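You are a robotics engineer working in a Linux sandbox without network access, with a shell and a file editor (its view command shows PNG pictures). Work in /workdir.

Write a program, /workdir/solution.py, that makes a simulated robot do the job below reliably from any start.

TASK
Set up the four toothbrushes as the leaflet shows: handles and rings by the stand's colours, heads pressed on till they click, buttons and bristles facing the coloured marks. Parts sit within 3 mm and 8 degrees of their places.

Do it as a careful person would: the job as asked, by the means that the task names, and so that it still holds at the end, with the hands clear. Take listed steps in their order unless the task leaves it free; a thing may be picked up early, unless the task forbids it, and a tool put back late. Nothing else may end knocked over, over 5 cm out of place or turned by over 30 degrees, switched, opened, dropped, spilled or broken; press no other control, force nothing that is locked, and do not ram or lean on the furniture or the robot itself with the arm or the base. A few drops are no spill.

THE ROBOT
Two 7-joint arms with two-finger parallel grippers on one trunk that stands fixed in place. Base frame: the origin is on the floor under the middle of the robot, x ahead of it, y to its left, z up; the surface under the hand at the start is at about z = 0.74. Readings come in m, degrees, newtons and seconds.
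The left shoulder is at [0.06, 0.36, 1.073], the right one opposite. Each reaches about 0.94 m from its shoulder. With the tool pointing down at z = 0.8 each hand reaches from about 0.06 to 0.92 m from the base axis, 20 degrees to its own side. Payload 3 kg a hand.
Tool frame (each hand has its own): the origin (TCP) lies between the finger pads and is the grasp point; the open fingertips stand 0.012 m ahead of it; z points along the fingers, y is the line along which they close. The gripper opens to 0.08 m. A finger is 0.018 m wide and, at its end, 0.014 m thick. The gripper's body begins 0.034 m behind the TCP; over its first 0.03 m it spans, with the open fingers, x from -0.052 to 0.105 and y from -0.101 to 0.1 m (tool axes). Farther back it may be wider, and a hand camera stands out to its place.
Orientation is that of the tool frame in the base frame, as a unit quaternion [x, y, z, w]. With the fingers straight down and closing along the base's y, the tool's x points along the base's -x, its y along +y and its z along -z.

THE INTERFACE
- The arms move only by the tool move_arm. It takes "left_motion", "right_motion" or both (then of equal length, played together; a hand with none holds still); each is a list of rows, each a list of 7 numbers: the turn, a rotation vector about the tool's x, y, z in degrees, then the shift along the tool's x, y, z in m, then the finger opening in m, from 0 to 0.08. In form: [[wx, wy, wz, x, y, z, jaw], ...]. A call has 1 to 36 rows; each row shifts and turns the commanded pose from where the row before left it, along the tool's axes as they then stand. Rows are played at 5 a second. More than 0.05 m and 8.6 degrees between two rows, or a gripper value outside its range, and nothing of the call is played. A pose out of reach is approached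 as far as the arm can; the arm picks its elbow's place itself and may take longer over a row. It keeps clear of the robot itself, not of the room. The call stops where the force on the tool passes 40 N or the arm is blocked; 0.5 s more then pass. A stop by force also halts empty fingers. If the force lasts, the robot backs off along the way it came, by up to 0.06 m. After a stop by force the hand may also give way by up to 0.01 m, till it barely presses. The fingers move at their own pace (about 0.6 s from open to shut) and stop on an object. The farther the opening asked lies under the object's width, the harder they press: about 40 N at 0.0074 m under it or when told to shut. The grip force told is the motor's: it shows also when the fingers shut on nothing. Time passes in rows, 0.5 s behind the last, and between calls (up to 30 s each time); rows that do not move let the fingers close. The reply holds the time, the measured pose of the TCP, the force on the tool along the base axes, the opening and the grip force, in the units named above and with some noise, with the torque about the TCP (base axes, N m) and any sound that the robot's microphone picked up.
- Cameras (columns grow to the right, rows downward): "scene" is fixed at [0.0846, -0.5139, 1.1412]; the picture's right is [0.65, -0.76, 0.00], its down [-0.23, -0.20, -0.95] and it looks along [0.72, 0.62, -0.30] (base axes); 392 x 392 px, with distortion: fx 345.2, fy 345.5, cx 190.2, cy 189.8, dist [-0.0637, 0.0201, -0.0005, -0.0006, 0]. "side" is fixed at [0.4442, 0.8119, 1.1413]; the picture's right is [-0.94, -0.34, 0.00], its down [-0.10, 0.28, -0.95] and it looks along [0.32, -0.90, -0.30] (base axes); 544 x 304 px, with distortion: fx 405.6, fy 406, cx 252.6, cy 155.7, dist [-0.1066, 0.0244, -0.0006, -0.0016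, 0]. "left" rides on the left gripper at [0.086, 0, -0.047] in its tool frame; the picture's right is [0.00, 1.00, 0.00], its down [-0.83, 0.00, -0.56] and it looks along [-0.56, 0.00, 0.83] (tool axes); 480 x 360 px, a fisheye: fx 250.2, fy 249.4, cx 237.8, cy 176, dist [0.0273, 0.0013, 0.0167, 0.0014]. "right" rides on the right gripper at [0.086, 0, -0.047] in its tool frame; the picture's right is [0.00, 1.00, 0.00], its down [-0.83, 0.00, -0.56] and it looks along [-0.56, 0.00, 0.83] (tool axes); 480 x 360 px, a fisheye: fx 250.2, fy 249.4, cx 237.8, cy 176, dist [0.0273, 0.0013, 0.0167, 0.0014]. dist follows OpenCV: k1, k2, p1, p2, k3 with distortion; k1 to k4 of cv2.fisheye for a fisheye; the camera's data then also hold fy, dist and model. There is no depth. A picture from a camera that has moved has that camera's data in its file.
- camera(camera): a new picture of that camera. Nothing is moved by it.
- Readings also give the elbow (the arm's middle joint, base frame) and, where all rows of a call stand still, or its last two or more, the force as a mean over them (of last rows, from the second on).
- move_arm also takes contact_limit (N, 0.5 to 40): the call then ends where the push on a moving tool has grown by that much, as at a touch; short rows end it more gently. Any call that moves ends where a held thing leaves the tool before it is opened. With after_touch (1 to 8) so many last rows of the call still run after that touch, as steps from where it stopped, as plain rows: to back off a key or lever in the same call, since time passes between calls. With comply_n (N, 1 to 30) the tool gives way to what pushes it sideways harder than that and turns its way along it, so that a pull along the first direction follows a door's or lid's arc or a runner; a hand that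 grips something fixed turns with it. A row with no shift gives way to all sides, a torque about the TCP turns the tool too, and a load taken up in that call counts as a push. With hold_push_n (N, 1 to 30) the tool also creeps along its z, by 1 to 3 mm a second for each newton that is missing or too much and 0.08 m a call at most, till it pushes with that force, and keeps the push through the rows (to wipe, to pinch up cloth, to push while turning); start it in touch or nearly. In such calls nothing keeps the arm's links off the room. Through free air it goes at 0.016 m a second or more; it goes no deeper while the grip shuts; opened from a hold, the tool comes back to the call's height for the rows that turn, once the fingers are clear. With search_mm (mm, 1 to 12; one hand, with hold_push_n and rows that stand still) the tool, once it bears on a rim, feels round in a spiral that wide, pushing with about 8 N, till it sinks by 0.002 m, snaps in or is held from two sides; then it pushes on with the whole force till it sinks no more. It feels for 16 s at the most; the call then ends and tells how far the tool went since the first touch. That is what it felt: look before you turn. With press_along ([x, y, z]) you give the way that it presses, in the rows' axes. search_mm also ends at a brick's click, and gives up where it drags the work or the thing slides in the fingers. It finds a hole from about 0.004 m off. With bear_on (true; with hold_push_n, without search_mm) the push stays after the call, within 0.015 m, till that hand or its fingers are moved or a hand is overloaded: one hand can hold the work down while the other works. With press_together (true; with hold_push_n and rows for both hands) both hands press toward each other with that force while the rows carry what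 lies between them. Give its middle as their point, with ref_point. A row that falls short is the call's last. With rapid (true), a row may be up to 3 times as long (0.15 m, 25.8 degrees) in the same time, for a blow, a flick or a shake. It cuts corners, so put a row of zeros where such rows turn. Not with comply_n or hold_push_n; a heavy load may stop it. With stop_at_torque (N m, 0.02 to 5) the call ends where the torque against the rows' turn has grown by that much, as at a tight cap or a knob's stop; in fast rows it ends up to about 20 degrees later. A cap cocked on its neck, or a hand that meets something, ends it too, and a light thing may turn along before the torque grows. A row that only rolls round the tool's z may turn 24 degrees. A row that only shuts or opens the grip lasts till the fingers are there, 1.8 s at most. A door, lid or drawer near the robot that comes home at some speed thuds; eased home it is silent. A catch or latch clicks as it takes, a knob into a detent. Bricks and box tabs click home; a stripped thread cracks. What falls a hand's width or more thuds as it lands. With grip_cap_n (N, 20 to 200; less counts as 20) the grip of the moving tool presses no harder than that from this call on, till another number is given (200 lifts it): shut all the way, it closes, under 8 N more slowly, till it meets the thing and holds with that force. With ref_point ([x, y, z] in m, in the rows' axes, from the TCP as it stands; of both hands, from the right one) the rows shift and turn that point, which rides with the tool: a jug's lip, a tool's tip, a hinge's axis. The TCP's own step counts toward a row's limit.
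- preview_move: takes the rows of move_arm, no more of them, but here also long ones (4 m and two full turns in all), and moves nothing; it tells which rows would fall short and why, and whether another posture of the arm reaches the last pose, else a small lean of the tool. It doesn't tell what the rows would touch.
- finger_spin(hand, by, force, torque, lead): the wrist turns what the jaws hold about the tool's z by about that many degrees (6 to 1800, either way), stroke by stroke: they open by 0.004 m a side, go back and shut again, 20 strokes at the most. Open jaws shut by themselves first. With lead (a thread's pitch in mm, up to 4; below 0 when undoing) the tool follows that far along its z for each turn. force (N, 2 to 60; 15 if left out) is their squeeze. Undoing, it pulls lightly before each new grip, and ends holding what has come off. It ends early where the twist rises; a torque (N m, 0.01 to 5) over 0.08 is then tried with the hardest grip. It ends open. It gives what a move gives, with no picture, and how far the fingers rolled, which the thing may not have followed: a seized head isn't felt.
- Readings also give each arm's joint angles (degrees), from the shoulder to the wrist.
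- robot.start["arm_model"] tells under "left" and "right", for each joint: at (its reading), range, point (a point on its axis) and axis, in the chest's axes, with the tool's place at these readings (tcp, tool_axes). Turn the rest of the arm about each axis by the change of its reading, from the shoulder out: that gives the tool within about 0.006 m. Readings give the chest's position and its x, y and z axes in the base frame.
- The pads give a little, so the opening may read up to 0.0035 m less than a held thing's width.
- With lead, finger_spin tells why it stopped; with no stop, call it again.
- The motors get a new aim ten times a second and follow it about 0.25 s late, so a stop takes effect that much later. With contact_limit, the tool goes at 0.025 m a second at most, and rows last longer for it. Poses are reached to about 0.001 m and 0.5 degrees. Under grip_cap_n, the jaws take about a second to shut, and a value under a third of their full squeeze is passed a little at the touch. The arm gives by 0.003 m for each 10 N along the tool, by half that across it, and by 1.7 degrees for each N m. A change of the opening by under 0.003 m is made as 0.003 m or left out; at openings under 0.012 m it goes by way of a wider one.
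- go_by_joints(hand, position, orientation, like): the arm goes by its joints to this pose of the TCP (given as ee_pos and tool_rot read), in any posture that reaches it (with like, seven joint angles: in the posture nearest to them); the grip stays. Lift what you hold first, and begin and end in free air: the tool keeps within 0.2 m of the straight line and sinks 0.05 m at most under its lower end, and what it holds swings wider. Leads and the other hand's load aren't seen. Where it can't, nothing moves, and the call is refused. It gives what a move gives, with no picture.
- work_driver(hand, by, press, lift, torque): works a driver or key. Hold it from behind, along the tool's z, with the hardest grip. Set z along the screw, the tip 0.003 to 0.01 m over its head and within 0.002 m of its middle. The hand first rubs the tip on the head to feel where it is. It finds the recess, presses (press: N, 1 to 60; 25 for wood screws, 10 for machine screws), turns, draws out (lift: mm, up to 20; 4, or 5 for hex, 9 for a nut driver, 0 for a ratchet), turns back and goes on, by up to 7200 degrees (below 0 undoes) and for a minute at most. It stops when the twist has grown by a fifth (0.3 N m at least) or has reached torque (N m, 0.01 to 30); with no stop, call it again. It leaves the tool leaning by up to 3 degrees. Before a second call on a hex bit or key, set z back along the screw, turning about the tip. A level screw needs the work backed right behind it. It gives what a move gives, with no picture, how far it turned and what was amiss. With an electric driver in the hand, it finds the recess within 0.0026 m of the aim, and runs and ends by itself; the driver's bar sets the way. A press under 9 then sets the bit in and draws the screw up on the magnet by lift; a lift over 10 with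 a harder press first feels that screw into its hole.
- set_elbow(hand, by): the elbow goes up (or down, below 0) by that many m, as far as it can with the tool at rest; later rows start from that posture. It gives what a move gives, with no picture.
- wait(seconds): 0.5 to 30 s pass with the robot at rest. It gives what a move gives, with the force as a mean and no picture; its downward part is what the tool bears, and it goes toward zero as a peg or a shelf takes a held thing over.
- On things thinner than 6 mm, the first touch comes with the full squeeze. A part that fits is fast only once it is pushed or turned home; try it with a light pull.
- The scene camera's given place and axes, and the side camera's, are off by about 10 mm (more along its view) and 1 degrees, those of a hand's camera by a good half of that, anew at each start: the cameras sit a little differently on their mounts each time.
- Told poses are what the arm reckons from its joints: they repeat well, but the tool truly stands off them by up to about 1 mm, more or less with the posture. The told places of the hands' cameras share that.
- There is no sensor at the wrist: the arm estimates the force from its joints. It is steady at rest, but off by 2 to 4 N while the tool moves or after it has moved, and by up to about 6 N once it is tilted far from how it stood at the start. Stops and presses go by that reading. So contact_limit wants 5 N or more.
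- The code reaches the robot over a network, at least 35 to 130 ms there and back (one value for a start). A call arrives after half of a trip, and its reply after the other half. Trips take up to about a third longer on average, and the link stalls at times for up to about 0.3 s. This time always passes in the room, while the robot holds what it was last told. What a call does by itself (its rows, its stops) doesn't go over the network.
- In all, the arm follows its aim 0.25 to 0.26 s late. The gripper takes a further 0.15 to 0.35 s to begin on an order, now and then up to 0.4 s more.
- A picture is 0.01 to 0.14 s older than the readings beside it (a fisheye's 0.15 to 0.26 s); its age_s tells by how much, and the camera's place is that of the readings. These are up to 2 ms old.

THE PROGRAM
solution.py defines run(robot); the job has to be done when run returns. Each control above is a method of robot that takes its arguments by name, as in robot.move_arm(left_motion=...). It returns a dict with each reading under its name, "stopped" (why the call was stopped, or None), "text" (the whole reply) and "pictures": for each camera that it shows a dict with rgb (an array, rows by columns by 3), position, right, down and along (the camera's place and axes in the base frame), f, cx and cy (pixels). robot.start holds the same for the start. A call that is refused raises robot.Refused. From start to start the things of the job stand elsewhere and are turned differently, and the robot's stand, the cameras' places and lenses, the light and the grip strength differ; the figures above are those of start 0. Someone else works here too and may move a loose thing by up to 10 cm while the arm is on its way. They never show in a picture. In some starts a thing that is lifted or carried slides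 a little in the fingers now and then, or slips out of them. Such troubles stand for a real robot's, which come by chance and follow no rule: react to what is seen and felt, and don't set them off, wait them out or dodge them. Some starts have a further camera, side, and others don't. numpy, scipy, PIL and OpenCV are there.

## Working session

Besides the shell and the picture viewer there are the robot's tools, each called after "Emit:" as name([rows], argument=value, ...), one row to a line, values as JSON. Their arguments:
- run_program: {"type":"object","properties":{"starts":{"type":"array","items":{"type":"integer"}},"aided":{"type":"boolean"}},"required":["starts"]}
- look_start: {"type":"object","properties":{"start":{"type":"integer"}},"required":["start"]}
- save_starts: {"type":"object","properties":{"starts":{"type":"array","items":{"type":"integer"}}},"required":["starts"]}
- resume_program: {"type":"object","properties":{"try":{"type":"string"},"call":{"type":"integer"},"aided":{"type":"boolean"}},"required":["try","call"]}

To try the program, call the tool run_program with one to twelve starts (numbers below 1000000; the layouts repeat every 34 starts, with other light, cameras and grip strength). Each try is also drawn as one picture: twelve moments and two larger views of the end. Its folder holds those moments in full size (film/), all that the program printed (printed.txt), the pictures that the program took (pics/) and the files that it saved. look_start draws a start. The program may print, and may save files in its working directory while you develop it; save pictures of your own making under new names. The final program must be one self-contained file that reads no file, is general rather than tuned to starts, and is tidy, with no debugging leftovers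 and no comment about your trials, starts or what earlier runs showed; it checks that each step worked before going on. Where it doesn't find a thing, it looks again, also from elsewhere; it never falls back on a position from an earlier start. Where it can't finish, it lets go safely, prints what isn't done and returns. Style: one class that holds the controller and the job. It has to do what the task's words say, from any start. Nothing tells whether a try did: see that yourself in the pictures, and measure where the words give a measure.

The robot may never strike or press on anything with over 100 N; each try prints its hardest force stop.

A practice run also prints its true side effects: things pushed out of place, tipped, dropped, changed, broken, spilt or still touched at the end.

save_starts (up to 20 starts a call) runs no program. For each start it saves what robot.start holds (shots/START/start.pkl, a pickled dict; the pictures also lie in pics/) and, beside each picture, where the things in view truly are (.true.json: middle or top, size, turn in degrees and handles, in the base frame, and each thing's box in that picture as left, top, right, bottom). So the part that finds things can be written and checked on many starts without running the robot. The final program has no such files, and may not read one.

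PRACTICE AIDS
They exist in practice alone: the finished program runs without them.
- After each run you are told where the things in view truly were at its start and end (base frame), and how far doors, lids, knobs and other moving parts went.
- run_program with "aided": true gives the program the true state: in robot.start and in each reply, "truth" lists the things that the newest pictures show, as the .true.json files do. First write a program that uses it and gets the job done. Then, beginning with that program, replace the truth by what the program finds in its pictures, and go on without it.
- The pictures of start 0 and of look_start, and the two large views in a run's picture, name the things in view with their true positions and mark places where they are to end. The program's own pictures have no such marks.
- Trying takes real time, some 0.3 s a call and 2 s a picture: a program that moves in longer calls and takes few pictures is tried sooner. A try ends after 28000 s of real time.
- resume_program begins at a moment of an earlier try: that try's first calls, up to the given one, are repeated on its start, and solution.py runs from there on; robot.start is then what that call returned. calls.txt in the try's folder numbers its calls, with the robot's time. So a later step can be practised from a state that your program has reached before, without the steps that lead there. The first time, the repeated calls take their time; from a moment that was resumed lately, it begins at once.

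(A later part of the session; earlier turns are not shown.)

```bash
cd /workdir; sed -n 940,1320p solution.py
```

```text
        for part, seat in zip(parts, seats):
            spots = [part.foot] if self.is_seated(part) else [part.foot, *self.spare_places(part)[:3], seat]
            fixed = self.obstacles([*parts, *self.brush(part)])
            places.append(spots)
            gaps.append([[self.grasp_gaps(kind, spot, balls) for balls in [*now, *later, fixed]] for spot in spots])

        @lru_cache(None)
        def best(done):
            options = []
            for i in set(range(len(parts))) - done:
                present = [j + len(parts) * (j in done) for j in range(len(parts)) if j != i] + [-1]
                costs = [self.grasp_costs(parts[i], spot, np.min([gap[j] for j in present], 0))
                         for spot, gap in zip(places[i], gaps[i])]
                turn = wrap(facing - heading(parts[i].axes[:, 0]))
                cost, *link = self.route(costs, round(turn / AZIMUTH_STEP), kind == "ring",
                                         kind == "handle" or len(costs) == 1)
                total = min(cost, 100 - 10 * len(done)) + best(done | {i})[0]
                options.append((total + 1e3 * (np.isinf(cost) and not done), cost, i, turn, link))
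            return min(options, default=(0,))

        total, cost, i, turn, (place, row, first, second) = best(frozenset())
        if np.isinf(cost):
            return None
        grasps = KINDS[kind].grasps
        tilt, height, _ = grasps[row % len(grasps)]
        spare = wrap(turn - AZIMUTHS[second] + AZIMUTHS[first])
        spare = spare if abs(spare) <= AZIMUTH_STEP / 2 and kind != "ring" else 0
        turn = AZIMUTHS[second] - AZIMUTHS[first] + spare
        goal = Record(foot=places[i][place], axes=yawed(heading(parts[i].axes[:, 0]) + turn),
                      is_seat=place == len(places[i]) - 1, in_place=place == 0)
        return Record(part=parts[i], hand=HANDS[row // len(grasps)], height=height, offset=np.zeros(3),
                      R=tool_axes(AZIMUTHS[first] - spare / 2, tilt), opening=KINDS[kind].opening, goal=goal)

    def grasp_point(self, part, height, offset, R):
        """Where the TCP goes to take a part, with the fingertips kept off the ground."""
        p = part.foot + np.multiply.outer(height, part.axes[:, 2]) + offset
        p[..., 2] = np.maximum(p[..., 2], self.ground(p) + tip_drop(R) + 0.001)
        return p

    @staticmethod
    def hold_of(move, p, R):
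        """How a part comes to sit between fingers that shut on it at this pose."""
        part = move.part
        middle, axes = (part.foot + move.height * part.axes[:, 2] - p) @ R * [1, 0, 1], R.T @ part.axes
        turn = unit(np.cross(axes[:, 2], axes[:, 2] * [1, 0, 1])) * np.arcsin(abs(axes[1, 2]))
        axes = Rotation.from_rotvec(turn).as_matrix() @ axes
        if part.kind == "ring" and axes[2, 2] > 0.1 * axes[0, 2]:
            axes = axes * [1, -1, -1]
        return Record(hand=move.hand, part=part, foot=middle - move.height * axes[:, 2], axes=axes,
                      opening=move.opening)

    def odd_grasps(self, part, balls, movable=()):
        """Moves that take a fallen or hemmed-in part in any way that there is room for, the cheapest first.

        Each lists the movable parts that are in its way.
        """
        shape, upright, along = KINDS[part.kind], is_upright(part), part.axes[:, 2]
        skews, shifts = ((0,), (0, -.005, .005)) if part.kind == "ring" else ((0, -25, 25, -50, 50), (0,))
        turns = np.arange(0, 360, 15) if upright else np.add.outer((0, 180), skews).ravel()
        height, turn, tilt, shift = np.transpose(list(product(shape.holds, turns, ODD_TILTS, shifts)))
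        R = tool_axes(heading(along) + turn, tilt)
        offset = shift[:, None] * np.cross(UP, R[:, :, 1])
        p, middle = self.grasp_point(part, height, offset, R), part.foot + height[:, None] * along
        skew = np.arcsin(np.abs(R[:, :, 1] @ along))
        radius = np.interp(height - 0.009, *np.transpose(shape.profile))
        opening = np.minimum(2 * radius / np.cos(skew) + 0.022 * np.tan(skew) + 0.012, 0.08)
        squared = unit(along - R[:, :, 1] * (R[:, :, 1] @ along)[:, None])
        swung = middle + (np.linspace(0, shape.length, 4)[:, None] - height)[..., None] * squared
        swing_gap = (np.linalg.norm(swung[:, :, None] - balls[:, :3], axis=3) - balls[:, 3]).min((0, 2))
        sound = ((p[:, 2] - tip_drop(R) < middle[:, 2]) & (p[:, 2] + R[:, 2] @ CAMERA_PLACE > part.foot[2])
                 & ((skew < 0.2) | (swing_gap > shape.width * 0.6)))
        balls = np.r_[balls, part_balls(part.kind, part.foot, part.axes)]
        balls = balls[np.linalg.norm(balls[:, :2] - part.foot[:2], axis=1) < 0.45]
        moves = []
        for hand in HANDS:
            at, cost = self.postures(hand, p, R)
            hits = np.array([self.gaps(at, opening, part_balls(other.kind, other.foot, other.axes)) < 0.005
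                             for other in movable], bool).reshape(-1, len(p))
            cost += self.crowding(part, self.gaps(at, opening, balls)) + 3 * skew + 100 * np.abs(shift) + 8 * hits.sum(0)
            cost += 10 * np.abs(height - (0.75 if upright else 0.4) * shape.length)
            free = sound & np.isfinite(cost) & (self.headroom(at, opening) > 0.0005)
            moves += [Record(part=part, hand=hand, height=height[i], offset=offset[i], p=p[i], R=R[i], goal=None,
                             opening=opening[i], cost=cost[i], hindrances=list(compress(movable, hits[:, i])))
                      for i in np.flatnonzero(free)]
        return sorted(moves, key=lambda move: move.cost)

    def resting_places(self, held, balls, lying):
        """Goals on free spots where a part that is held like this can be stood or laid, the cheapest first.

        A ring that is let go at a slant falls flat by itself.
        """
        part, shape, spots = held.part, KINDS[held.part.kind], self.spare_places(held.part)
        slant = np.degrees(np.arctan2(held.axes[0, 2], -held.axes[2, 2]))
        tilt = slant - np.copysign(90, slant) if lying else np.clip(slant, -30, 45) if part.kind == "ring" else slant
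        if not spots or abs(tilt) > 80 or (not lying and abs(slant - tilt) > 52):
            return []
        R = tool_axes(np.tile(np.arange(0, 360, 15), len(spots)), tilt)
        axes, (heights, radii) = R @ held.axes, np.transpose(shape.profile)
        foot = np.repeat(spots, 24, 0) - axes[:, :, 2] * [1, 1, 0] * shape.length * 0.55
        foot[:, 2] -= (heights * axes[0, 2, 2] - radii * np.hypot(*axes[0, :2, 2])).min()
        lack = max(0, TABLE + 0.001 + tip_drop(R[0]) - (foot - R @ held.foot)[0, 2])
        if lack > 0.001 and not lying and part.kind != "ring":
            return []
        foot[:, 2] += lack
        at, cost = self.postures(held.hand, foot - R @ held.foot, R)
        free = np.flatnonzero(np.isfinite(cost) & (self.headroom(at, held.opening) > 0.0005))
        at = Record(**{name: values[free] for name, values in vars(at).items()})
        gaps = self.gaps(at, held.opening, balls, part_balls(part.kind, held.foot, held.axes))
        cost = cost[free] + 3 * np.maximum(0, 1 - gaps / 0.05) ** 2 + 4 * np.abs(foot[free, 1])
        if part.kind == "head" and not lying:
            cost += np.abs(wrap(heading(axes[free, :, 0]) - heading(self.stand.axes[:, 0]))) / 60
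            cost += 2 * (held.axes[:, 2] @ unit(CAMERA_PLACE) > 0.95)
        return [Record(foot=foot[free[i]], axes=axes[free[i]], is_seat=False, in_place=False, cost=cost[i])
                for i in np.argsort(cost) if gaps[i] > 0.012]

    def righting(self, moves, balls, known):
        """Of these moves, the best one after which the part can be stood up; `known` keeps what was worked out."""
        best, lowest = None, np.inf
        for move in moves:
            if move.cost > lowest - 1:
                break
            held = self.hold_of(move, move.p, move.R)
            key = move.hand, move.height, *np.round(held.axes[::2, 2] * 20)
            if key not in known:
                known[key] = min((goal.cost for goal in self.resting_places(held, balls, False)), default=np.inf)
            if move.cost + known[key] < lowest:
                best, lowest = move, move.cost + known[key]
        return best

    def rescue(self, part):
        """A move that takes a fallen or hemmed-in part away, if possible so that it can be stood up."""
        balls = self.obstacles([part, *self.riders(part)])
        moves = self.odd_grasps(part, balls)
        return self.righting(moves, balls, {}) or next(iter(moves), None)

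    def clearing(self, part):
        """A move that takes away one of the fewest things that keep the hands from a part."""
        movable = [other for other in self.parts if other is not part and other.foot is not None
                   and (other.kind == "handle" or not self.is_seated(other))
                   and all(rider.kind == "ring" for rider in self.riders(other))]
        balls = self.obstacles([part, *movable, *chain(*map(self.riders, movable))])
        for move in self.odd_grasps(part, balls, movable)[:6]:
            aside = next(filter(None, map(self.rescue, move.hindrances)), None)
            if aside:
                self.stranded = part
                return aside
        return None

    def ways_down(self, held):
        """Goals for a held part: standing if that can be done, else lying so that it can be stood up next."""
        balls, known = self.obstacles([held.part]), {}
        yield from self.resting_places(held, balls, False)[:4]
        goals = self.resting_places(held, balls, True)
        for goal in goals[:60]:
            laid = Record(**{**vars(held.part), "foot": goal.foot, "axes": goal.axes})
            move = self.righting(self.odd_grasps(laid, balls), balls, known)
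            if move and move.cost < 5:
                yield goal
        yield from goals[:2]

    def brush(self, part):
        """The parts that are already seated where this one belongs."""
        return [other for other in self.parts if other.colour == part.colour and self.is_seated(other)]

    def riders(self, part):
        """The parts that go along with this one when it is lifted."""
        return [other for other in self.brush(part) if part.kind == "handle" and other is not part]

    def handle(self, colour):
        return next(part for part in self.parts if part.kind == "handle" and part.colour == colour)

    def seat(self, part):
        """Where the middle of a part's foot belongs."""
        if part.kind == "handle":
            y = STAND_PLACES[self.stand.colours.index(part.colour)]
            return self.stand.top + self.stand.axes @ [WELL_X, y, -WELL_DEPTH]
        handle = self.handle(part.colour)
        return handle.foot + handle.axes[:, 2] * KINDS[part.kind].seat

    def is_seated(self, part):
        if part.foot is None or self.handle(part.colour).foot is None:
            return False
        offset = part.foot - self.seat(part)
        return is_upright(part) and np.linalg.norm(offset[:2]) < 0.004 and abs(offset[2]) < 0.014

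    # ------------------------------------------------------------------ looking

    def look(self, hand):
        self.now = self.robot.wait(seconds=0.5)
        picture = self.robot.camera(camera=hand)["pictures"][hand]
        return make_view(picture, self.now[hand + "_ee_pos"], self.now[hand + "_width"], self.mount[hand])

    def tour(self, hand, poses, count=None):
        """Takes pictures from the first `count` of these poses that the hand can get to."""
        views = []
        for p, R in poses:
            try:
                self.travel(hand, p, R)
            except NoWay:
                continue
            views.append(self.look(hand))
            if len(views) == count:
                break
        return views

    def look_at(self, hand, target, stances, count=None):
        turns = [(distance, tool_axes(self.arms[hand].side * azimuth, tilt)) for distance, azimuth, tilt in stances]
        poses = [(target - R @ (CAMERA_PLACE + distance * CAMERA_AXES[2]), R) for distance, R in turns]
        return self.tour(hand, poses, count)

    def look_closely(self, spot, stances, count=2):
        """Pictures of a spot, by the nearer hand if it gets there."""
        near, far = HANDS if spot[1] > 0 else HANDS[::-1]
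        return self.look_at(near, spot, stances, count) or self.look_at(far, spot, stances, count)

    def sights(self, views, leave_out=(), subject=np.zeros((0, 4))):
        """Pairs the views with masks that leave out the known parts, or those of them that may hide a subject."""
        balls = self.obstacles(leave_out, only_parts=True)
        return [(view, open_sight(view, balls, subject)) for view in views]

    def fit_part(self, part, views, foot, axes, freedom, pivot=None):
        """Fits a part to the views, starting from a pose; its score tells how well edges and paint agree."""
        shape = KINDS[part.kind]
        on_brush = self.handle(part.colour).foot is not None and np.linalg.norm(foot - self.seat(part)) < 0.015
        company = [other for other in self.brush(part) if other is not part and on_brush]
        kinds, middle = [other.kind for other in company], foot + axes[:, 2] * shape.length / 2
        sights = self.sights(showing_well(views, middle, shape.sight), [part, *company], part_balls(part.kind, foot, axes))
        floor = self.ground(foot) - 0.002 if part.kind == "handle" and axes[2, 2] > 0.9 else 0
        fit = fit_model(sights, partial(part_edges, part.kind, kinds), foot, axes, freedom,
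                        middle if pivot is None else pivot, floor)
        if fit is None:
            return NO_FIT
        painted, seen = 0, 4
        if part.kind == "head" and not is_upright(fit):
            painted += 3 * share(sights, "white", fit.origin + part_core("head", "white") @ fit.axes.T).mean()
        for view, mask in sights:
            skin = part_skin(part.kind, kinds, (eye(view) - fit.origin) @ fit.axes)
            if len(skin):
                pixels = project(view, fit.origin + skin @ fit.axes.T)
                painted += sample(view.paints[paint_of(part)] * mask, pixels).sum()
                seen += sample(mask, pixels).sum()
        return Record(foot=fit.origin, axes=fit.axes, sights=sights, support=fit.support, paint=painted / seen,
                      score=fit.support * min(1, 4 * painted / seen))

    def spots(self, part, views, fallen):
        """Where the middle of a standing or fallen part's paint may be, to judge by the colours in the views."""
        shape, sights, rest = KINDS[part.kind], self.sights(views, [part]), self.ground(GRID)
        if part.kind == "handle" and not fallen:
            rest = rest - WELL_DEPTH * covers(self.stand, GRID)
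        heights = [shape.profile[0][1]] if fallen else shape.paint_heights
        size = shape.length / 7 if fallen and part.kind != "ring" else max(shape.width / 3, 0.004)
        shares = layer(sights, paint_of(part), [rest + height for height in heights])
        if part.kind == "head" and fallen:
            margin = Record(top=self.stand.top, axes=self.stand.axes, size=STAND_SIZE + 0.01)
            shares += layer(sights, "white", [rest + heights[0]]) * ~covers(margin, GRID)
        cells = peaks(shares * ~covers(self.leaflet, GRID + TABLE * UP), size, 4)
        spots = [GRID[cell] + (rest[cell] + np.mean(heights)) * UP for cell in cells]
        return [spot for spot in spots
                if part.kind != "ring" or np.all(np.linalg.norm((self.pegs() - spot)[:, :2], axis=1) > 0.011)]

    def likely_poses(self, part):
        """Where a part was last and where it belongs; for a ring also the board's pegs."""
        poses, handle = [] if part.foot is None else [(part.foot, part.axes)], self.handle(part.colour)
        if part.kind == "handle":
            return poses or [(self.seat(part), self.stand.axes)]
        if handle.foot is not None and is_upright(handle):
            poses += [(self.seat(part) + proud * UP, self.stand.axes) for proud in (0, .006, .011)]
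        return poses + [(peg, np.eye(3)) for peg in self.pegs() if part.kind == "ring" and not self.is_seated(part)]

    def standing_poses(self, part, views):
        """Upright poses that put a part's paint on the spots where the views show it."""
        middle = [.006 * (part.kind == "head"), 0, np.mean(KINDS[part.kind].paint_heights)]
        for spot, turn in product(self.spots(part, views, False), range(0, 360, 30 if part.kind == "head" else 360)):
            yield spot - yawed(turn) @ middle, yawed(turn)
        for offset in (-.013, -.006, .006, .013) if part.kind == "ring" else ():
            y = STAND_PLACES[self.stand.colours.index(part.colour)] + offset
            yield self.stand.top + self.stand.axes @ [MARK_X, y, 0], np.eye(3)

    def fallen_poses(self, part, views):
        for spot in self.spots(part, views, True):
            sights = self.sights(showing_well(views, spot, KINDS[part.kind].sight), [part])
            if sights:
                poses = settle(part, sights, spot, self.ground, self.obstacles([part]))
                yield from poses[:4]
                if part.kind == "head":
                    yield from ((foot, axes @ yawed(roll)) for foot, axes in poses[:2] for roll in range(60, 360, 60))

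    def locate(self, part, views):
        """Finds a part in the views, wherever it stands or lies; tells whether it did."""
        choices = [self.likely_poses(part), self.standing_poses(part, views), self.fallen_poses(part, views)]
        others = [other.foot for other in self.parts if other is not part and other.kind == part.kind
                  and other.foot is not None]
        part.near = part.near if part.foot is None else part.foot
        part.foot, best = None, NO_FIT
        for poses, handicap in zip(choices[:1] if part.clicked else choices, (0, 0, 0.05)):
            fits = [self.fit_part(part, views, foot, axes, 2 * self.play_of(part, foot, axes)) for foot, axes in poses
                    if all(np.linalg.norm(foot - other) > 0.012 for other in others)]
            fit = max(fits, key=lambda fit: fit.score, default=NO_FIT)
            if fit.score > 0.3:
                fit = self.fit_part(part, views, fit.foot, fit.axes, 0.7 * self.play_of(part, fit.foot, fit.axes))
            if fit.score - handicap > best.score:
                best = fit
            if best.score > 0.6:
                break
        if best.score < 0.45:
            return False
        if part.kind == "handle" and is_upright(best):
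            facing = self.button_heading(part, best)
            if facing is None:
                part.near = best.foot
                return False
            best.axes = yawed(facing)
            best.foot[2] = self.ground(best.foot) - WELL_DEPTH * covers(self.stand, best.foot)
        elif is_upright(best):
            best.foot[2] = max(best.foot[2], self.ground(best.foot))
        part.foot, part.axes = best.foot, best.axes
        return True

    def button_heading(self, part, fit):
        """Where an upright handle's button faces, or None if no view shows it well."""
        facing, contrast = find_button(fit.sights, fit.foot)
        if contrast < 0.15:
            return None
        for _ in range(2):
            turns, weights, axes = [], [], yawed(facing)
            button = fit.foot + axes @ [BUTTON_X, 0, BUTTON_HEIGHT]
            for view, mask in fit.sights:
                ray = (eye(view) - button) @ axes
                if abs(heading(ray)) < 56 and sample(mask, project(view, button[None]))[0] > 0.99:
                    own = self.fit_part(part, [view], fit.foot, axes, freedoms((.002, .002, 0), (0, 0, 10)))
                    if own.support > 0.4:
                        turns.append(wrap(heading(own.axes[:, 0]) - facing))
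                        weights.append((ray[0] / (ray @ ray)) ** 2)
            if sum(weights) < 1:
                return None
            facing += np.average(turns, weights=weights)
        return facing

    def search(self, part, views):
        """Locates a part. Unless it stands, closer looks at the likely spots are taken and added to the views."""
        if self.locate(part, views):
            if is_upright(part):
                return
            part.near, part.foot = part.foot + part.axes[:, 2] * KINDS[part.kind].length / 2, None
        spots = [] if part.near is None else [np.r_[part.near[:2], TABLE + 0.03]]
        visited = []
        for spot in spots + self.spots(part, views, True) + self.spots(part, views, False):
            if all(np.linalg.norm((spot - other)[:2]) > 0.06 for other in visited):
                visited.append(spot)
                views += self.look_closely(spot, ROUND_VIEWS if part.kind == "handle" else SLANT_VIEWS + CLOSE_VIEWS, 3)
                if self.locate(part, views):
                    return

    def play_of(self, part, foot, axes):
        """The ways in which a resting part may be a little off a pose."""
        spin = 5 * (part.kind != "ring")
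        if axes[2, 2] > 0.9:
            return freedoms((.002, .002, .001 * covers(self.stand, foot)), (0, 0, spin))
        return np.r_[freedoms((.003, .003, .001), (0, 0, 4)), freedoms(turn=(1.5, 1.5, 2 * spin), axes=axes)]

    def calibrate(self, hand, views):
        """Finds how a hand's camera sits on its mount, from views of the stand; adds to the views."""
        for stances, least in zip(STAND_VIEWS, (0.7, 0.55)):
            views += self.look_at(hand, self.stand.top, stances)
            sightings = []
            for sight in self.sights(views):
                fit = fit_model([sight], stand_edges, self.stand.top, self.stand.axes, freedoms((.007,) * 3, (1, 1, 1)))
                fit = fit and fit_model([sight], stand_edges, fit.origin, fit.axes, freedoms((.002, .002, .01), (3, 3, 1)))
                if fit and fit.support > least and fit.extent > 80:
                    sightings.append((sight[0], fit))
            if len(sightings) >= 4:
                top, axes, misfit = fit_mount(self.mount[hand], sightings, self.stand.top, self.stand.axes)
                if misfit < 40 * len(sightings):
                    self.stand.top, self.stand.axes = top * [1, 1, 0] + self.stand.top * UP, axes
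                    self.calibrated.add(hand)
                    return

    def find_furniture(self, views):
        """Updates the places of the stand, the board and the leaflet."""
        sights = self.sights(views)
        fit = fit_stand(sights, self.stand.top, self.stand.axes, 0.003)
```

```bash
cd /workdir; sed -n 1320,1700p solution.py
```

```text
        fit = fit_stand(sights, self.stand.top, self.stand.axes, 0.003)
        if not fit or fit.support < 0.6:
            moved = find_stand(sights)
            fit = moved and fit_stand(sights, moved.top, moved.axes, 0.003)
        if fit and fit.support > 0.6:
            self.stand.top, self.stand.axes = np.r_[fit.origin[:2], self.stand.top[2]], fit.axes
        self.board = find_board(sights) or self.board
        self.leaflet = find_leaflet(sights) or self.leaflet
        self.reaches.clear()

    def missing(self, *kinds):
        return [part for part in self.wanted(*kinds) if part.foot is None]

    def take_stock(self, views, last_chance):
        """Finds all things in the views; a hand goes down for the small parts once it knows where the handles are."""
        self.find_furniture(views)
        if any(map(self.is_seated, self.parts)):
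            views += self.look_closely(self.stand.top + 0.13 * UP, FRONT_VIEWS)
        for part in sorted(self.wanted("handle"), key=lambda part: part.foot is None):
            self.search(part, views)
        if last_chance or not self.missing("handle"):
            if self.board and not all(map(self.is_seated, self.parts)):
                views += self.look_closely(self.board.top + 0.03 * UP, CLOSE_VIEWS)
            for part in sorted(self.wanted("ring", "head"), key=lambda part: part.foot is None):
                self.search(part, views)
            self.share_heads()

    def share_heads(self):
        """Gives each loose head the handle that lies on its side of the row."""
        loose = [part for part in self.parts if part.kind == "head" and part.foot is not None and not self.is_seated(part)]
        colours = sorted((part.colour for part in loose), key=self.stand.colours.index)
        for part, colour in zip(sorted(loose, key=lambda part: part.foot @ self.stand.axes[:, 1]), colours):
            part.colour = colour

    def survey(self):
        """Looks the table over, from more places if need be, until everything on it is found."""
        views = {hand: [] for hand in HANDS}
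        for hand in HANDS:
            p = self.pose(hand)[0]
            if p[2] < 1.06:
                self.slide(hand, np.r_[p[:2], 1.08])
            self.set_jaw(hand, 0.08)
        for stances in OVERVIEWS:
            for hand in HANDS:
                side = self.arms[hand].side
                views[hand] += self.tour(hand, [(np.array([x, side * y, z]), tool_axes(side * azimuth, tilt))
                                                for x, y, z, azimuth, tilt in stances])
                self.stand = self.stand or find_stand(self.sights(views[hand]))
                if self.stand and hand not in self.calibrated:
                    self.calibrate(hand, views[hand])
            if len(self.calibrated) == 2:
                self.take_stock(views["left"] + views["right"], stances is OVERVIEWS[-1])
                if not self.missing(*KINDS):
                    return
        if len(self.calibrated) < 2:
            raise Trouble("the stand does not show well")

    def examine(self, hand, part):
        """Measures a resting part again from where the hand is, if it is in view from there."""
        freedom, leeway = 1.4 * self.play_of(part, part.foot, part.axes), 0.012
        if is_upright(part):
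            freedom, leeway = freedoms((.003, .003, 0), (0, 0, 7 * (part.kind == "head"))), 0.006
        fit = self.fit_part(part, [self.look(hand)], part.foot, part.axes, freedom)
        if fit is NO_FIT:
            return
        middle = KINDS[part.kind].length / 2 * UP
        if fit.support < 0.35 or np.linalg.norm(fit.foot - part.foot + (fit.axes - part.axes) @ middle) > leeway:
            raise Trouble(f"the {label(part)} is not where it was")
        part.foot, part.axes = fit.foot, fit.axes

    def examine_hold(self):
        """Measures how the held part sits in the fingers; gives the picture."""
        self.check_hold()
        held, view = self.held, self.look(self.held.hand)
        part, across = held.part, view.R[:, 1]
        part.foot, part.axes = view.p + view.R @ held.foot, view.R @ held.axes
        own = np.c_[np.cross(across, part.axes[:, 2]), across, part.axes[:, 2]]
        freedom = freedoms((.0004, .0004, .0015), (.7, 2, 4 * (part.kind == "head")), own)
        fits = [self.fit_part(part, [view], part.foot, part.axes, doubt * freedom, view.p) for doubt in (1, 2.5, 5)]
        fit = fits[np.argmax([fit.support - 0.03 * i for i, fit in enumerate(fits)])]
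        if fit.support:
            fit = self.fit_part(part, [view], fit.foot, fit.axes, freedom, view.p)
        if fit.support < 0.35:
            raise Unseen(f"the {label(part)} does not show between the fingers")
        part.foot, part.axes = fit.foot, fit.axes
        held.foot, held.axes = (fit.foot - view.p) @ view.R, view.R.T @ fit.axes
        return view

    def examine_seat(self, part, view):
        """Measures the well or the handle that takes a part."""
        if part.kind == "handle":
            fit = fit_stand(self.sights([view]), self.stand.top, self.stand.axes, 0.002)
            if not fit or fit.support < 0.6:
                raise Trouble("the stand is not where it was")
            self.stand.top, self.stand.axes = np.r_[fit.origin[:2], self.stand.top[2]], fit.axes
            return
        handle = self.handle(part.colour)
        foot, doubt = handle.foot, 0.002
        for other in reversed([other for other in self.brush(part) if other is not part]):
            lift = KINDS[other.kind].seat * UP
            fit = self.fit_part(other, [view], foot + lift, other.axes, freedoms((doubt, doubt, 0)))
            if fit.support < 0.3:
                raise Trouble(f"the {label(other)} is not where it was")
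            foot, doubt = fit.foot - lift, 0.0006
        handle.foot = foot

    def inspect(self):
        """Measures the parts in the stand from the front."""
        views = self.look_closely(self.stand.top + 0.13 * UP, FRONT_VIEWS)
        for part in list(filter(self.is_seated, self.wanted(*KINDS))):
            foot = part.foot
            if not self.locate(part, views):
                part.foot = foot
                raise Trouble(f"the {label(part)} does not show in its place")

    # ------------------------------------------------------------------ handling

    def hover(self, hand, p, R, rise):
        """Goes above and behind a pose, from where the camera looks down at it; gives the rise."""
        behind = -(R @ CAMERA_PLACE) * [1, 1, 0] * (R[2, 0] > 0.1)
        for extra, back in sorted(product(np.arange(0, .2, .02), (1, .5, 0)),
                                  key=lambda option: option[0] + 0.08 * (1 - option[1])):
            above = p + (rise + extra) * UP
            q, reached = self.inverse(hand, np.linspace(above + back * behind, above, 5), R)
            if reached.all() and self.clearance(hand, q).min() > 0.009:
                self.travel(hand, above + back * behind, R)
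                return rise + extra
        raise NoWay("there is no room above a place")

    def descend(self, hand, p, R, entry, beyond=0.0):
        """Lowers the tool to a pose, steering until it is `entry` above it; gives the height that remains."""
        for height in (entry + 0.008, entry + 0.003, entry + 0.0015, -beyond):
            if self.slide(hand, p + height * UP, R, step=0.005 if height > entry else 0.003, contact_limit=7):
                break
        return self.pose(hand)[0][2] - p[2]

    def top_of(self, part):
        """The height of the highest point at a part's place."""
        parts = [part, *self.brush(part)] if self.is_seated(part) else [part]
        return max(part_balls(one.kind, one.foot, one.axes)[:, 2:].sum(1).max() for one in parts)

    def pick(self, move):
        """Takes a part and lifts it off its place, or only a little if it is just to be turned there."""
        part, hand, R = move.part, move.hand, move.R
        grasp = partial(self.grasp_point, part, move.height, move.offset, R)
        self.set_jaw(hand, move.opening)
        rise = self.hover(hand, grasp(), R, max(self.top_of(part) + 0.03 - grasp()[2], 0.05))
        for _ in range(2):
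            self.examine(hand, part)
            self.glide(hand, grasp() + rise * UP, R)
        if self.descend(hand, grasp(), R, 0.003) > 0.003:
            raise Trouble(f"something is in the way to the {label(part)}")
        self.examine(hand, part)
        if np.linalg.norm((grasp() - self.pose(hand)[0])[:2]) > 0.0005:
            self.slide(hand, np.r_[grasp()[:2], self.pose(hand)[0][2]], R, contact_limit=7)
        self.set_jaw(hand, 0.0)
        if not 0.5 < self.now[hand + "_width"] / KINDS[part.kind].width < 2.2:
            self.set_jaw(hand, move.opening)
            raise Trouble(f"the fingers have missed the {label(part)}")
        p, R = self.pose(hand)
        self.held = self.hold_of(move, p, R)
        for rider in self.riders(part):
            rider.foot = None
        if part is self.stranded:
            self.stranded = None
        if not (move.goal and move.goal.in_place):
            self.glide(hand, p + (KINDS[part.kind].depth + 0.01) * UP, step=0.006)
        elif part.kind != "head":
            self.glide(hand, p + 0.003 * UP)
        self.examine_hold()

    def check_hold(self):
        held = self.held
        if self.now[held.hand + "_width"] < 0.003 or "left the tool" in self.now["text"]:
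            held.part.near, held.part.foot, self.held = self.pose(held.hand)[0], None, None
            self.set_jaw(held.hand, held.opening)
            raise Trouble(f"the {label(held.part)} has slipped out of the fingers")

    def tool_for(self, goal):
        """The tool's pose at which the held part is let go at a goal; a ring drops the last bit onto its seat."""
        part, R = self.held.part, goal.axes @ self.held.axes.T
        foot = self.seat(part) if goal.is_seat else goal.foot
        p = foot - R @ self.held.foot
        if goal.is_seat and part.kind == "ring":
            p[2] = max(p[2] + 0.0025, foot[2] + 0.001 + tip_drop(R))
        return p, R

    def align(self, goal):
        """Turns the held part to a goal where it is, and lowers it there."""
        hand, (p, R) = self.held.hand, self.tool_for(goal)
        self.slide(hand, np.r_[p[:2], self.pose(hand)[0][2]], R)
        self.check_hold()
        self.slide(hand, p - 0.001 * UP, R, step=0.002, contact_limit=7)

    def put(self, goal):
        """Brings the held part upright to a goal and lets it go there."""
        part, hand = self.held.part, self.held.hand
        if goal.in_place:
            self.align(goal)
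        elif goal.is_seat:
            self.insert(goal)
        elif not self.lower(goal):
            raise Trouble(f"something is under the {label(part)}")
        self.check_hold()
        if goal.is_seat and part.kind == "head":
            self.press()
        p, R = self.pose(hand)
        part.foot = self.seat(part) if goal.is_seat else np.r_[(p + R @ self.held.foot)[:2], goal.foot[2]]
        part.axes = goal.axes
        self.release(self.top_of(part) + 0.035)
        self.examine(hand, part)

    def lower(self, goal):
        """Lowers the held part onto a free spot; tells whether it got there."""
        hand = self.held.hand
        rise = self.hover(hand, *self.tool_for(goal), 0.03)
        for _ in range(2):
            p, R = self.tool_for(goal)
            self.glide(hand, p + rise * UP, R)
            with suppress(Unseen):
                self.examine_hold()
        return self.descend(hand, *self.tool_for(goal), 0.0, 0.003) < 0.007

    def insert(self, goal):
        """Lowers the held part into its well or onto its handle, looking anew whenever it meets the rim."""
        part, hand, shape = self.held.part, self.held.hand, KINDS[self.held.part.kind]
        for offset in TRIAL_OFFSETS:
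            rise = self.hover(hand, *self.tool_for(goal), shape.depth + 0.02)
            self.examine_seat(part, self.examine_hold())
            p, R = self.tool_for(goal)
            self.glide(hand, p + rise * UP, R)
            self.examine_hold()
            p, R = self.tool_for(goal)
            self.glide(hand, p + offset + rise * UP, R)
            left = self.descend(hand, p + offset, R, shape.mouth, 0.001)
            self.check_hold()
            if part.kind == "head" and left > shape.inside:
                self.push(12)
                left = self.pose(hand)[0][2] - p[2]
            if left < shape.inside:
                self.examine_hold()
                if np.linalg.norm((part.foot - self.seat(part))[:2]) < 0.005:
                    if part.kind == "head" and self.askew(part) > 3:
                        self.align(goal)
                    return
            self.slide(hand, p + rise * UP, R, step=0.01)
        raise Trouble(f"the {label(part)} does not go in")

    def push(self, force):
        hand = self.held.hand
        self.play(hand, [[0, 0, 0, 0, 0, 0, 0]] * 10, hold_push_n=force, press_along=(-UP @ self.pose(hand)[1]).tolist())

    def press(self):
        """Presses the held head down, harder each time, until it clicks."""
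        part, hand = self.held.part, self.held.hand
        for force in (14, 20, 25, 30):
            if not part.clicked:
                self.push(force)
        for _ in range(4):
            if not part.clicked and 20 < self.now[hand + "_force"][2] < 36:
                self.slide(hand, self.pose(hand)[0] - 0.001 * UP)
        for _ in range(4):
            push = self.now[hand + "_force"][2]
            if push > 5:
                self.slide(hand, self.pose(hand)[0] + 0.0003 * (push - 2) * UP)

    def release(self, height):
        held, self.held = self.held, None
        self.set_jaw(held.hand, held.opening)
        p = self.pose(held.hand)[0]
        self.glide(held.hand, np.r_[p[:2], max(height, p[2] + 0.02)], step=0.012)

    def set_down(self):
        """Frees the hand of its part: in its seat if it is there, else on a free spot, else on what lies below."""
        self.check_hold()
        held, part, hand = self.held, self.held.part, self.held.hand
        p, R = self.pose(hand)
        part.foot, part.axes = p + R @ held.foot, R @ held.axes
        for goal in [] if self.is_seated(part) else self.ways_down(held):
            with suppress(NoWay):
                self.lower(goal)
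                break
        else:
            self.slide(hand, np.r_[self.pose(hand)[0][:2], TABLE], step=0.005, contact_limit=7)
        self.check_hold()
        p, R = self.pose(hand)
        part.foot, part.axes = p + R @ held.foot, R @ held.axes
        self.release(self.top_of(part) + 0.035)

    # ------------------------------------------------------------------ the job

    def askew(self, part):
        return abs(wrap(heading(part.axes[:, 0]) - heading(self.stand.axes[:, 0])))

    def is_done(self, part):
        if not self.is_seated(part):
            return False
        if part.kind == "head":
            return part.clicked and self.askew(part) < 6.5
        if any(other.kind == "head" for other in self.brush(part)):
            return True
        return self.askew(part) < 3.5 if part.kind == "handle" else part.foot[2] - self.seat(part)[2] < 0.0025

    def wanted(self, *kinds):
        """The parts of these kinds that have not been given up."""
        return [part for part in self.parts if part.kind in kinds and part.setbacks < MOST_SETBACKS]

    def next_move(self):
        """The next move of the first step that is not finished, once the steps before it have been inspected."""
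        hopeless = {part.colour for part in self.parts if part.setbacks >= MOST_SETBACKS}
        if self.stranded and self.stranded.foot is not None and self.stranded.colour not in hopeless:
            move = self.rescue(self.stranded) or self.clearing(self.stranded)
            if move:
                return move
        self.stranded = None
        for kind in KINDS:
            waiting = [part for part in self.wanted(kind) if part.colour not in hopeless and not self.is_done(part)]
            if not waiting and kind not in self.inspected:
                self.inspect()
                self.inspected.add(kind)
                return self.next_move()
            if waiting:
                self.inspected.discard(kind)
                move = next(filter(None, self.options([part for part in waiting if part.foot is not None])), None)
                if move:
                    return move
                self.concern = waiting[0]
                self.concern.setbacks += 2
                raise Trouble(f"the {label(self.concern)} is not to be seen or not to be reached")
        return None

    def options(self, parts):
        """Moves that get on with these parts, in the order of preference; None stands for one that cannot be made."""
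        loose = [part for part in parts if not self.is_seated(part)]
        yield from map(self.rescue, [part for part in loose if not is_upright(part)])
        yield self.plan(list(filter(is_upright, parts)))
        yield from map(self.rescue, filter(is_upright, loose))
        yield from map(self.clearing, loose)

    def work(self):
        """Makes move after move; after any trouble it frees the hand and looks everything over."""
        unsure, troubles = True, 0
        for _ in range(MOST_MOVES):
            try:
                if self.held:
                    self.set_down()
                self.concern = None
                if unsure:
                    self.survey()
                move = self.next_move()
                if move is None:
                    return
                self.concern, unsure = move.part, move.goal is None or bool(self.riders(move.part))
                move.part.setbacks += move.goal is None
                self.pick(move)
                if move.goal:
                    self.put(move.goal)
            except (Trouble, self.robot.Refused) as trouble:
                print(f"Looking again: {trouble}.")
                unsure, troubles = True, troubles + 1
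                if self.concern:
                    self.concern.setbacks += 1
                if troubles == MOST_TROUBLES:
                    return

    def run(self):
        self.work()
        with suppress(Trouble, self.robot.Refused):
            if self.held:
                self.set_down()
        for hand in HANDS:
            with suppress(Trouble, self.robot.Refused):
                self.park(hand)
        undone = [label(part) for part in self.parts if not self.is_done(part)]
        print("Not done: " + ", ".join(undone) + "." if undone else "All four toothbrushes are set up.")


def run(robot):
    ToothbrushJob(robot).run()
```

```bash
cd /workdir; cat > tidy.py <<'EOF'
import ast, re, sys, collections
src = open('solution.py').read()
tree = ast.parse(src)
words = collections.Counter(re.findall(r'[A-Za-z_][A-Za-z_0-9]*', re.sub(r'#.*', '', src)))
defs = []
for node in ast.walk(tree):
    if isinstance(node, (ast.FunctionDef, ast.ClassDef)):
        defs.append(node.name)
    if isinstance(node, (ast.Import, ast.ImportFrom)):
        defs += [a.asname or a.name for a in node.names]
for node in tree.body:
    if isinstance(node, ast.Assign):
        for t in node.targets:
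            defs += [n.id for n in ast.walk(t) if isinstance(n, ast.Name)]
print('unused top:', [d for d in defs if words[d] < 2])
for fn in ast.walk(tree):
    if isinstance(fn, ast.FunctionDef):
        stores = {n.id for n in ast.walk(fn) if isinstance(n, ast.Name) and isinstance(n.ctx, ast.Store)}
        stores |= {a.arg for a in fn.args.args}
        loads = {n.id for n in ast.walk(fn) if isinstance(n, ast.Name) and isinstance(n.ctx, ast.Load)}
        un = stores - loads - {'_'}
        if un: print(fn.name, 'unused locals', un)
attrs_store = {n.attr for n in ast.walk(tree) if isinstance(n, ast.Attribute) and isinstance(n.ctx, ast.Store)}
kw = {k.arg for n in ast.walk(tree) if isinstance(n, ast.Call) and getattr(n.func, 'id', '') == 'Record' for k in n.keywords}
attrs_load = {n.attr for n in ast.walk(tree) if isinstance(n, ast.Attribute) and isinstance(n.ctx, ast.Load)}
print('attrs never read:', (attrs_store | kw) - attrs_load - {None})
for i, l in enumerate(src.split('\n'), 1):
    if len(l) > 120: print(i, len(l))
EOF
python tidy.py; cat mk.sh; grep -l "not where it was" runs/*/printed.txt | head -30; grep -h "Looking again" runs/0{1[5-9],2}*/printed.txt | sed 's/\(blue\|green\|pink\|orange\) //' | sort | uniq -c | sort -rn
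```

```text
unused top: ['__init__']
attrs never read: {'paint', 'white'}
382 121
444 123
827 121
914 121
1018 121
1166 123
1307 123
1349 123
1570 121
#!/bin/bash
cd /workdir/src
cat a_head.py <(echo) a_see.py <(echo; echo; echo) b_motion.py <(echo) c_plan.py <(echo) d_look.py e_job.py $1 | sed "s/__DROPS__/'$2'.split()/" > ../solution.py
[ -z "$1" ] && python - <<'PY'
import re
s=open('/workdir/solution.py').read()
s=re.sub(r'^ *self\.note\(.*\n','',s,flags=re.M)
s=re.sub(r'\n{4,}','\n\n\n',s); s=re.sub(r'\n\n\n(    )',r'\n\n\1',s)
open('/workdir/solution.py','w').write(s.rstrip('\n')+'\n')
PY
python -m pyflakes ../solution.py 2>/dev/null; python -m py_compile ../solution.py
runs/015_start207/printed.txt
runs/015_start209/printed.txt
runs/017_start214/printed.txt
runs/019_start219/printed.txt
runs/019_start220/printed.txt
runs/022_start223/printed.txt
     25 Looking again: the ring is not to be seen or not to be reached.
     13 Looking again: the stand does not show well.
     13 Looking again: the ring has slipped out of the fingers.
     13 Looking again: the head for the handle has slipped out of the fingers.
     13 Looking again: the handle is not to be seen or not to be reached.
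      9 Looking again: the handle has slipped out of the fingers.
      7 Looking again: the head for the handle is not where it was.
      4 Looking again: the ring is not where it was.
      3 Looking again: the head for the handle is not to be seen or not to be reached.
      1 Looking again: there is no free way.
```

```bash
cd /workdir; ls runs/025_start304 runs/022_start223; cat runs/025_start304/printed.txt; grep -n "\.paint\b" src/*.py; grep -n "not where it was" -B3 -A3 runs/019_start219/dev.txt runs/019_start220/dev.txt runs/015_start207/dev.txt runs/015_start209/dev.txt runs/017_start214/dev.txt| cut -c1-220 | head -120
```

```text
runs/022_start223:
calls.txt
dev.txt
film
film.png
log.pkl
pics
printed.txt
solution.py

runs/025_start304:
calls.txt
film
film.png
pics
printed.txt
solution.py
Looking again: the head for the blue handle has slipped out of the fingers.
All four toothbrushes are set up.
src/z_dev.py:38:            if fs: s.say(' ',n,'locate',p.colour,p.kind,len(fs),'%.2f'%f.score,*((f.foot.round(3).tolist(),'sup %.2f paint %.2f'%(f.support,f.paint),'hd %.0f up %.2f'%(heading(f.axes[:,0]),f.axes[2,2])) if f.score else ()))
runs/019_start219/dev.txt-231- 852 SURVEY bha:[-0.3 0.4 0.0]/1 gha:[0.5 -0.0 0.0]/-0 pha:[0.7 1.0 0.0]/-1 oha:[0.5 0.2 0.0]/-1 bri:[-0.0 0.1 -0.9]/0 gri:[-0.4 -0.1 -1.2]/0 pri:[0.4 0.3 -1.6]/0
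runs/019_start219/dev.txt-232- 852 MOVE orange ring right tilt -35 az -180 h 0.0040 RESCUE open 0.029 cost 3.0 up 0.22 [0.753 -0.046 0.775]
runs/019_start219/dev.txt-233- 864   145 examine sup 0.36 d [-13.0 2.0 -0.7] rot [-0.0 1.3 1.0] err [1014.2 -1011.8 765.9] TILT 90 
runs/019_start219/dev.txt:234: 864 TROUBLE the orange ring is not where it was
runs/019_start219/dev.txt-235- 923   153 locate blue handle 1 0.88 [0.785 0.137 0.747] sup 0.88 paint 0.60 hd -179 up 1.00
runs/019_start219/dev.txt-236- 923     button 183 0.60
runs/019_start219/dev.txt-237- 923   153 locate green handle 1 0.85 [0.785 0.079 0.747] sup 0.85 paint 0.52 hd 179 up 1.00
--
runs/019_start219/dev.txt-256- 952 SURVEY bha:[-0.6 0.4 0.0]/1 gha:[0.2 -0.0 0.0]/-1 pha:[0.4 1.1 0.0]/-0 oha:[0.5 0.3 0.0]/-1 bri:[-0.1 0.1 -0.9]/0 gri:[-0.2 -0.2 -1.1]/0 pri:[0.4 -0.1 -1.6]/0
runs/019_start219/dev.txt-257- 952 MOVE orange ring left tilt -35 az 180 h 0.0040 RESCUE open 0.029 cost 2.5 up -0.03 [0.748 -0.043 0.778]
runs/019_start219/dev.txt-258- 968   159 examine sup 0.25 d [-0.1 -0.3 0.0] rot [0.0 1.1 2.5] err [1021.6 -1011.3 768.5] TILT 90 
runs/019_start219/dev.txt:259: 968 TROUBLE the orange ring is not where it was
runs/019_start219/dev.txt-260-1018   167 locate blue handle 1 0.88 [0.785 0.137 0.747] sup 0.88 paint 0.59 hd -179 up 1.00
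runs/019_start219/dev.txt-261-1018     button 183 0.60
runs/019_start219/dev.txt-262-1018   167 locate green handle 1 0.85 [0.786 0.079 0.746] sup 0.85 paint 0.51 hd 180 up 1.00
--
runs/019_start219/dev.txt-284-1061 SURVEY bha:[-0.5 0.4 0.0]/1 gha:[0.4 0.1 0.0]/-0 pha:[0.6 1.0 0.0]/-1 oha:[0.4 0.2 0.0]/-1 bri:[0.1 0.1 -1.0]/0 gri:[-0.3 -0.2 -1.1]/0 pri:[-0.0 0.3 -0.9]/0
runs/019_start219/dev.txt-285-1061 MOVE orange ring right tilt -35 az -180 h 0.0040 RESCUE open 0.029 cost 2.0 up -0.15 [0.747 -0.043 0.778]
runs/019_start219/dev.txt-286-1083   176 examine sup 0.35 d [-2.8 0.5 -1.5] rot [-0.0 1.1 1.1] err [1010.0 -1010.8 767.0] TILT 90 
runs/019_start219/dev.txt:287:1083 TROUBLE the orange ring is not where it was
runs/019_start219/dev.txt-288-1144   184 locate blue handle 1 0.89 [0.785 0.137 0.746] sup 0.89 paint 0.60 hd -179 up 1.00
runs/019_start219/dev.txt-289-1144     button 183 0.60
runs/019_start219/dev.txt-290-1144   184 locate green handle 1 0.85 [0.786 0.079 0.746] sup 0.85 paint 0.52 hd 180 up 1.00
--
runs/019_start220/dev.txt-243- 834   134 examine sup 0.75 d [0.2 0.3 0.0] rot [0.0 0.0 -0.4] err [-0.2 -0.6 0.3] yaw-0 
runs/019_start220/dev.txt-244- 834 MOVE green head right tilt -20 az 168 h 0.0200 RESCUE open 0.026 cost 1.8 up 0.39 [0.772 -0.273 0.76]
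runs/019_start220/dev.txt-245- 844   135 examine sup 0.34 d [2.6 -0.5 -0.6] rot [4.9 -0.5 1.0] err [2.2 -2.9 11.4] yaw-7 TILT 87 
runs/019_start220/dev.txt:246: 844 TROUBLE the head for the green handle is not where it was
runs/019_start220/dev.txt-247- 903   143 locate blue handle 1 0.85 [0.787 0.137 0.747] sup 0.85 paint 0.58 hd -179 up 1.00
runs/019_start220/dev.txt-248- 903     button 180 0.60
runs/019_start220/dev.txt-249- 903   143 locate green handle 1 0.81 [0.787 0.08 0.747] sup 0.81 paint 0.51 hd 179 up 1.00
--
runs/019_start220/dev.txt-265- 929   146 examine sup 0.45 d [-5.5 0.8 0.7] rot [-1.7 0.5 -0.1] err [-5.8 0.6 10.1] yaw-5 TILT 87 
runs/019_start220/dev.txt-266- 931   147 examine sup 0.52 d [-0.4 -0.0 3.6] rot [-2.8 -4.6 0.2] err [-6.9 0.8 10.5] yaw-0 TILT 87 
runs/019_start220/dev.txt-267- 938   148 examine sup 0.34 d [-1.9 0.8 -0.2] rot [-7.8 -0.7 3.2] err [-9.3 0.6 8.9] yaw+35 TILT 87 
runs/019_start220/dev.txt:268: 938 TROUBLE the head for the green handle is not where it was
runs/019_start220/dev.txt-269- 999   156 locate blue handle 1 0.86 [0.786 0.137 0.747] sup 0.86 paint 0.58 hd -180 up 1.00
runs/019_start220/dev.txt-270- 999     button 183 0.59
runs/019_start220/dev.txt-271- 999   156 locate green handle 1 0.81 [0.787 0.08 0.747] sup 0.81 paint 0.50 hd 179 up 1.00
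--
runs/019_start220/dev.txt-315-1149 SURVEY bha:[0.2 0.1 0.0]/1 gha:[0.6 0.6 0.0]/-1 pha:[0.5 1.0 0.0]/-1 oha:[0.7 0.7 0.0]/0 bri:[-0.5 -0.0 -0.4]/-0 gri:[-0.0 0.2 -0.6]/0 pri:[2.2 -0.7 -1.0]/-0 ori:[0.8 -0.8 -0.1]/-0 phe:
runs/019_start220/dev.txt-316-1149 MOVE blue head left tilt -20 az -165 h 0.0490 RESCUE open 0.020 cost 1.5 up -0.02 [0.667 0.001 0.753]
runs/019_start220/dev.txt-317-1165   178 examine sup 0.26 d [-1.5 4.9 0.6] rot [0.3 1.2 -0.3] err [54.9 14.2 5.3] yaw+92 TILT 87 
runs/019_start220/dev.txt:318:1165 TROUBLE the head for the blue handle is not where it was
runs/019_start220/dev.txt-319-1219   186 locate blue handle 1 0.86 [0.786 0.137 0.747] sup 0.86 paint 0.58 hd -179 up 1.00
runs/019_start220/dev.txt-320-1219     button 183 0.60
runs/019_start220/dev.txt-321-1219   186 locate green handle 1 0.82 [0.787 0.08 0.747] sup 0.82 paint 0.50 hd 179 up 1.00
--
runs/015_start207/dev.txt-189- 646   103 hold sup 0.74 d [-0.6 0.1 0.5] rot [0.1 1.3 0.6] err [0.6 -0.9 0.6] yaw+0 TILT 1 
runs/015_start207/dev.txt-190- 646   103 host sup 0.38 d [1.9 -1.6 -0.5] rot  err [53.5 -3.1 -27.5] TILT 1 
runs/015_start207/dev.txt-191- 646   103 host sup 0.30 d [1.5 -1.7 0.0] rot  err [54.3 -3.2 -27.0] yaw-0 TILT 1 
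runs/015_start207/dev.txt:192: 646 TROUBLE the green handle is not where it was
runs/015_start207/dev.txt-193- 672   104 hold sup 0.56 d [-2.9 2.3 2.9] rot [9.6 1.5 -24.3] err [-7.7 -8.7 -8.7] yaw-29 TILT 72 [0.33 0.4 0.51]
runs/015_start207/dev.txt-194- 681   105 examine sup 0.26 d [-3.0 6.2 0.0] rot [0.0 0.0 2.2] err [-4.1 -7.4 24.3] yaw-20 TILT 91 
runs/015_start207/dev.txt-195- 734   113 locate blue handle 1 0.19 [0.79 0.04 0.747] sup 0.25 paint 0.21 hd -169 up 1.00
--
runs/015_start209/dev.txt-184- 660   110 examine sup 0.77 d [0.6 -0.0 0.0] rot  err [0.8 0.5 -0.4] 
runs/015_start209/dev.txt-185- 660 MOVE green ring left tilt 25 az -30 h 0.0156 turn 5 seat  [0.668 -0.014 0.74]
runs/015_start209/dev.txt-186- 668   111 examine sup 0.10 d [1.7 -2.1 0.0] rot  err [-27.3 56.3 0.0] 
runs/015_start209/dev.txt:187: 668 TROUBLE the green ring is not where it was
runs/015_start209/dev.txt-188- 719   119 locate blue handle 1 0.88 [0.785 0.135 0.748] sup 0.88 paint 0.74 hd -180 up 1.00
runs/015_start209/dev.txt-189- 719     button 180 0.57
runs/015_start209/dev.txt-190- 719   119 locate green handle 1 0.81 [0.785 0.077 0.748] sup 0.81 paint 0.64 hd -179 up 1.00
--
runs/017_start214/dev.txt-311-1164 SURVEY bha:[0.7 1.3 0.0]/-0 gha:[-0.3 0.3 0.0]/-1 pha:[-0.2 -0.4 0.0]/-0 oha:[0.1 0.7 0.0]/-1 bri:[0.4 -0.4 1.2]/-0 gri:[0.1 0.1 0.1]/-0 ori:[-0.6 0.5 1.5]/0 bhe:[0.4 -0.0 0.5]/-2
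runs/017_start214/dev.txt-312-1164 MOVE green head right tilt -20 az 4 h 0.0350 RESCUE open 0.039 cost 3.7 up 0.04 [0.583 -0.005 0.745]
runs/017_start214/dev.txt-313-1175   177 examine NO FIT
runs/017_start214/dev.txt:314:1175 TROUBLE the head for the green handle is not where it was
runs/017_start214/dev.txt-315-1233   185 locate blue handle 1 0.88 [0.786 0.188 0.748] sup 0.88 paint 0.58 hd 180 up 1.00
runs/017_start214/dev.txt-316-1233     button 180 0.64
runs/017_start214/dev.txt-317-1233   185 locate green handle 1 0.84 [0.785 0.129 0.748] sup 0.84 paint 0.54 hd 179 up 1.00
--
runs/017_start214/dev.txt-334-1263 SURVEY bha:[0.7 1.3 0.0]/-0 gha:[-0.3 0.3 0.0]/-1 pha:[-0.5 -0.4 0.0]/-0 oha:[-0.3 0.6 0.0]/-1 bri:[-0.1 -0.9 1.5]/-0 gri:[-0.1 -0.7 0.8]/0 ori:[0.1 0.3 0.8]/0 bhe:[0.3 -0.0 0.7]/-2
runs/017_start214/dev.txt-335-1263 MOVE green head right tilt -20 az 4 h 0.0350 RESCUE open 0.039 cost 3.7 up 0.03 [0.583 -0.005 0.745]
runs/017_start214/dev.txt-336-1277   191 examine NO FIT
runs/017_start214/dev.txt:337:1277 TROUBLE the head for the green handle is not where it was
runs/017_start214/dev.txt-338-1336   199 locate blue handle 1 0.86 [0.786 0.188 0.748] sup 0.86 paint 0.59 hd 180 up 1.00
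runs/017_start214/dev.txt-339-1336     button 180 0.65
runs/017_start214/dev.txt-340-1336   199 locate green handle 1 0.84 [0.785 0.129 0.747] sup 0.84 paint 0.54 hd 179 up 1.00
--
runs/017_start214/dev.txt-357-1365 SURVEY bha:[0.6 1.2 0.0]/-0 gha:[-0.2 0.2 0.0]/-1 pha:[-0.1 -0.5 0.0]/-0 oha:[0.0 0.6 0.0]/-1 bri:[1.0 -0.6 0.5]/0 gri:[-0.2 -0.3 0.3]/0 ori:[-0.2 0.3 0.7]/0 bhe:[0.5 -0.1 0.4]/1
runs/017_start214/dev.txt-358-1365 MOVE green head right tilt -20 az 4 h 0.0350 RESCUE open 0.039 cost 3.7 up 0.04 [0.583 -0.005 0.744]
runs/017_start214/dev.txt-359-1378   205 examine NO FIT
runs/017_start214/dev.txt:360:1378 TROUBLE the head for the green handle is not where it was
runs/017_start214/dev.txt-361-1436   213 locate blue handle 1 0.88 [0.786 0.188 0.747] sup 0.88 paint 0.60 hd 180 up 1.00
runs/017_start214/dev.txt-362-1436     button 180 0.65
runs/017_start214/dev.txt-363-1436   213 locate green handle 1 0.83 [0.785 0.129 0.747] sup 0.83 paint 0.55 hd 179 up 1.00
--
runs/017_start214/dev.txt-380-1465 SURVEY bha:[0.9 1.3 0.0]/-0 gha:[-0.1 0.3 0.0]/-1 pha:[-0.2 -0.4 0.0]/-0 oha:[-0.1 0.5 0.0]/-1 bri:[0.4 -0.8 1.0]/-0 gri:[-0.4 -0.4 0.3]/-0 ori:[-0.4 0.3 1.0]/0 bhe:[0.4 -0.1 0.4]/-1
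runs/017_start214/dev.txt-381-1465 MOVE green head right tilt -20 az 4 h 0.0350 RESCUE open 0.039 cost 5.0 up 0.02 [0.583 -0.005 0.746]
runs/017_start214/dev.txt-382-1478   219 examine NO FIT
runs/017_start214/dev.txt:383:1478 TROUBLE the head for the green handle is not where it was
runs/017_start214/dev.txt-384-1535   227 locate blue handle 1 0.89 [0.786 0.188 0.747] sup 0.89 paint 0.58 hd 180 up 1.00
runs/017_start214/dev.txt-385-1535     button 180 0.65
runs/017_start214/dev.txt-386-1535   227 locate green handle 1 0.83 [0.785 0.129 0.747] sup 0.83 paint 0.54 hd 179 up 1.00
```

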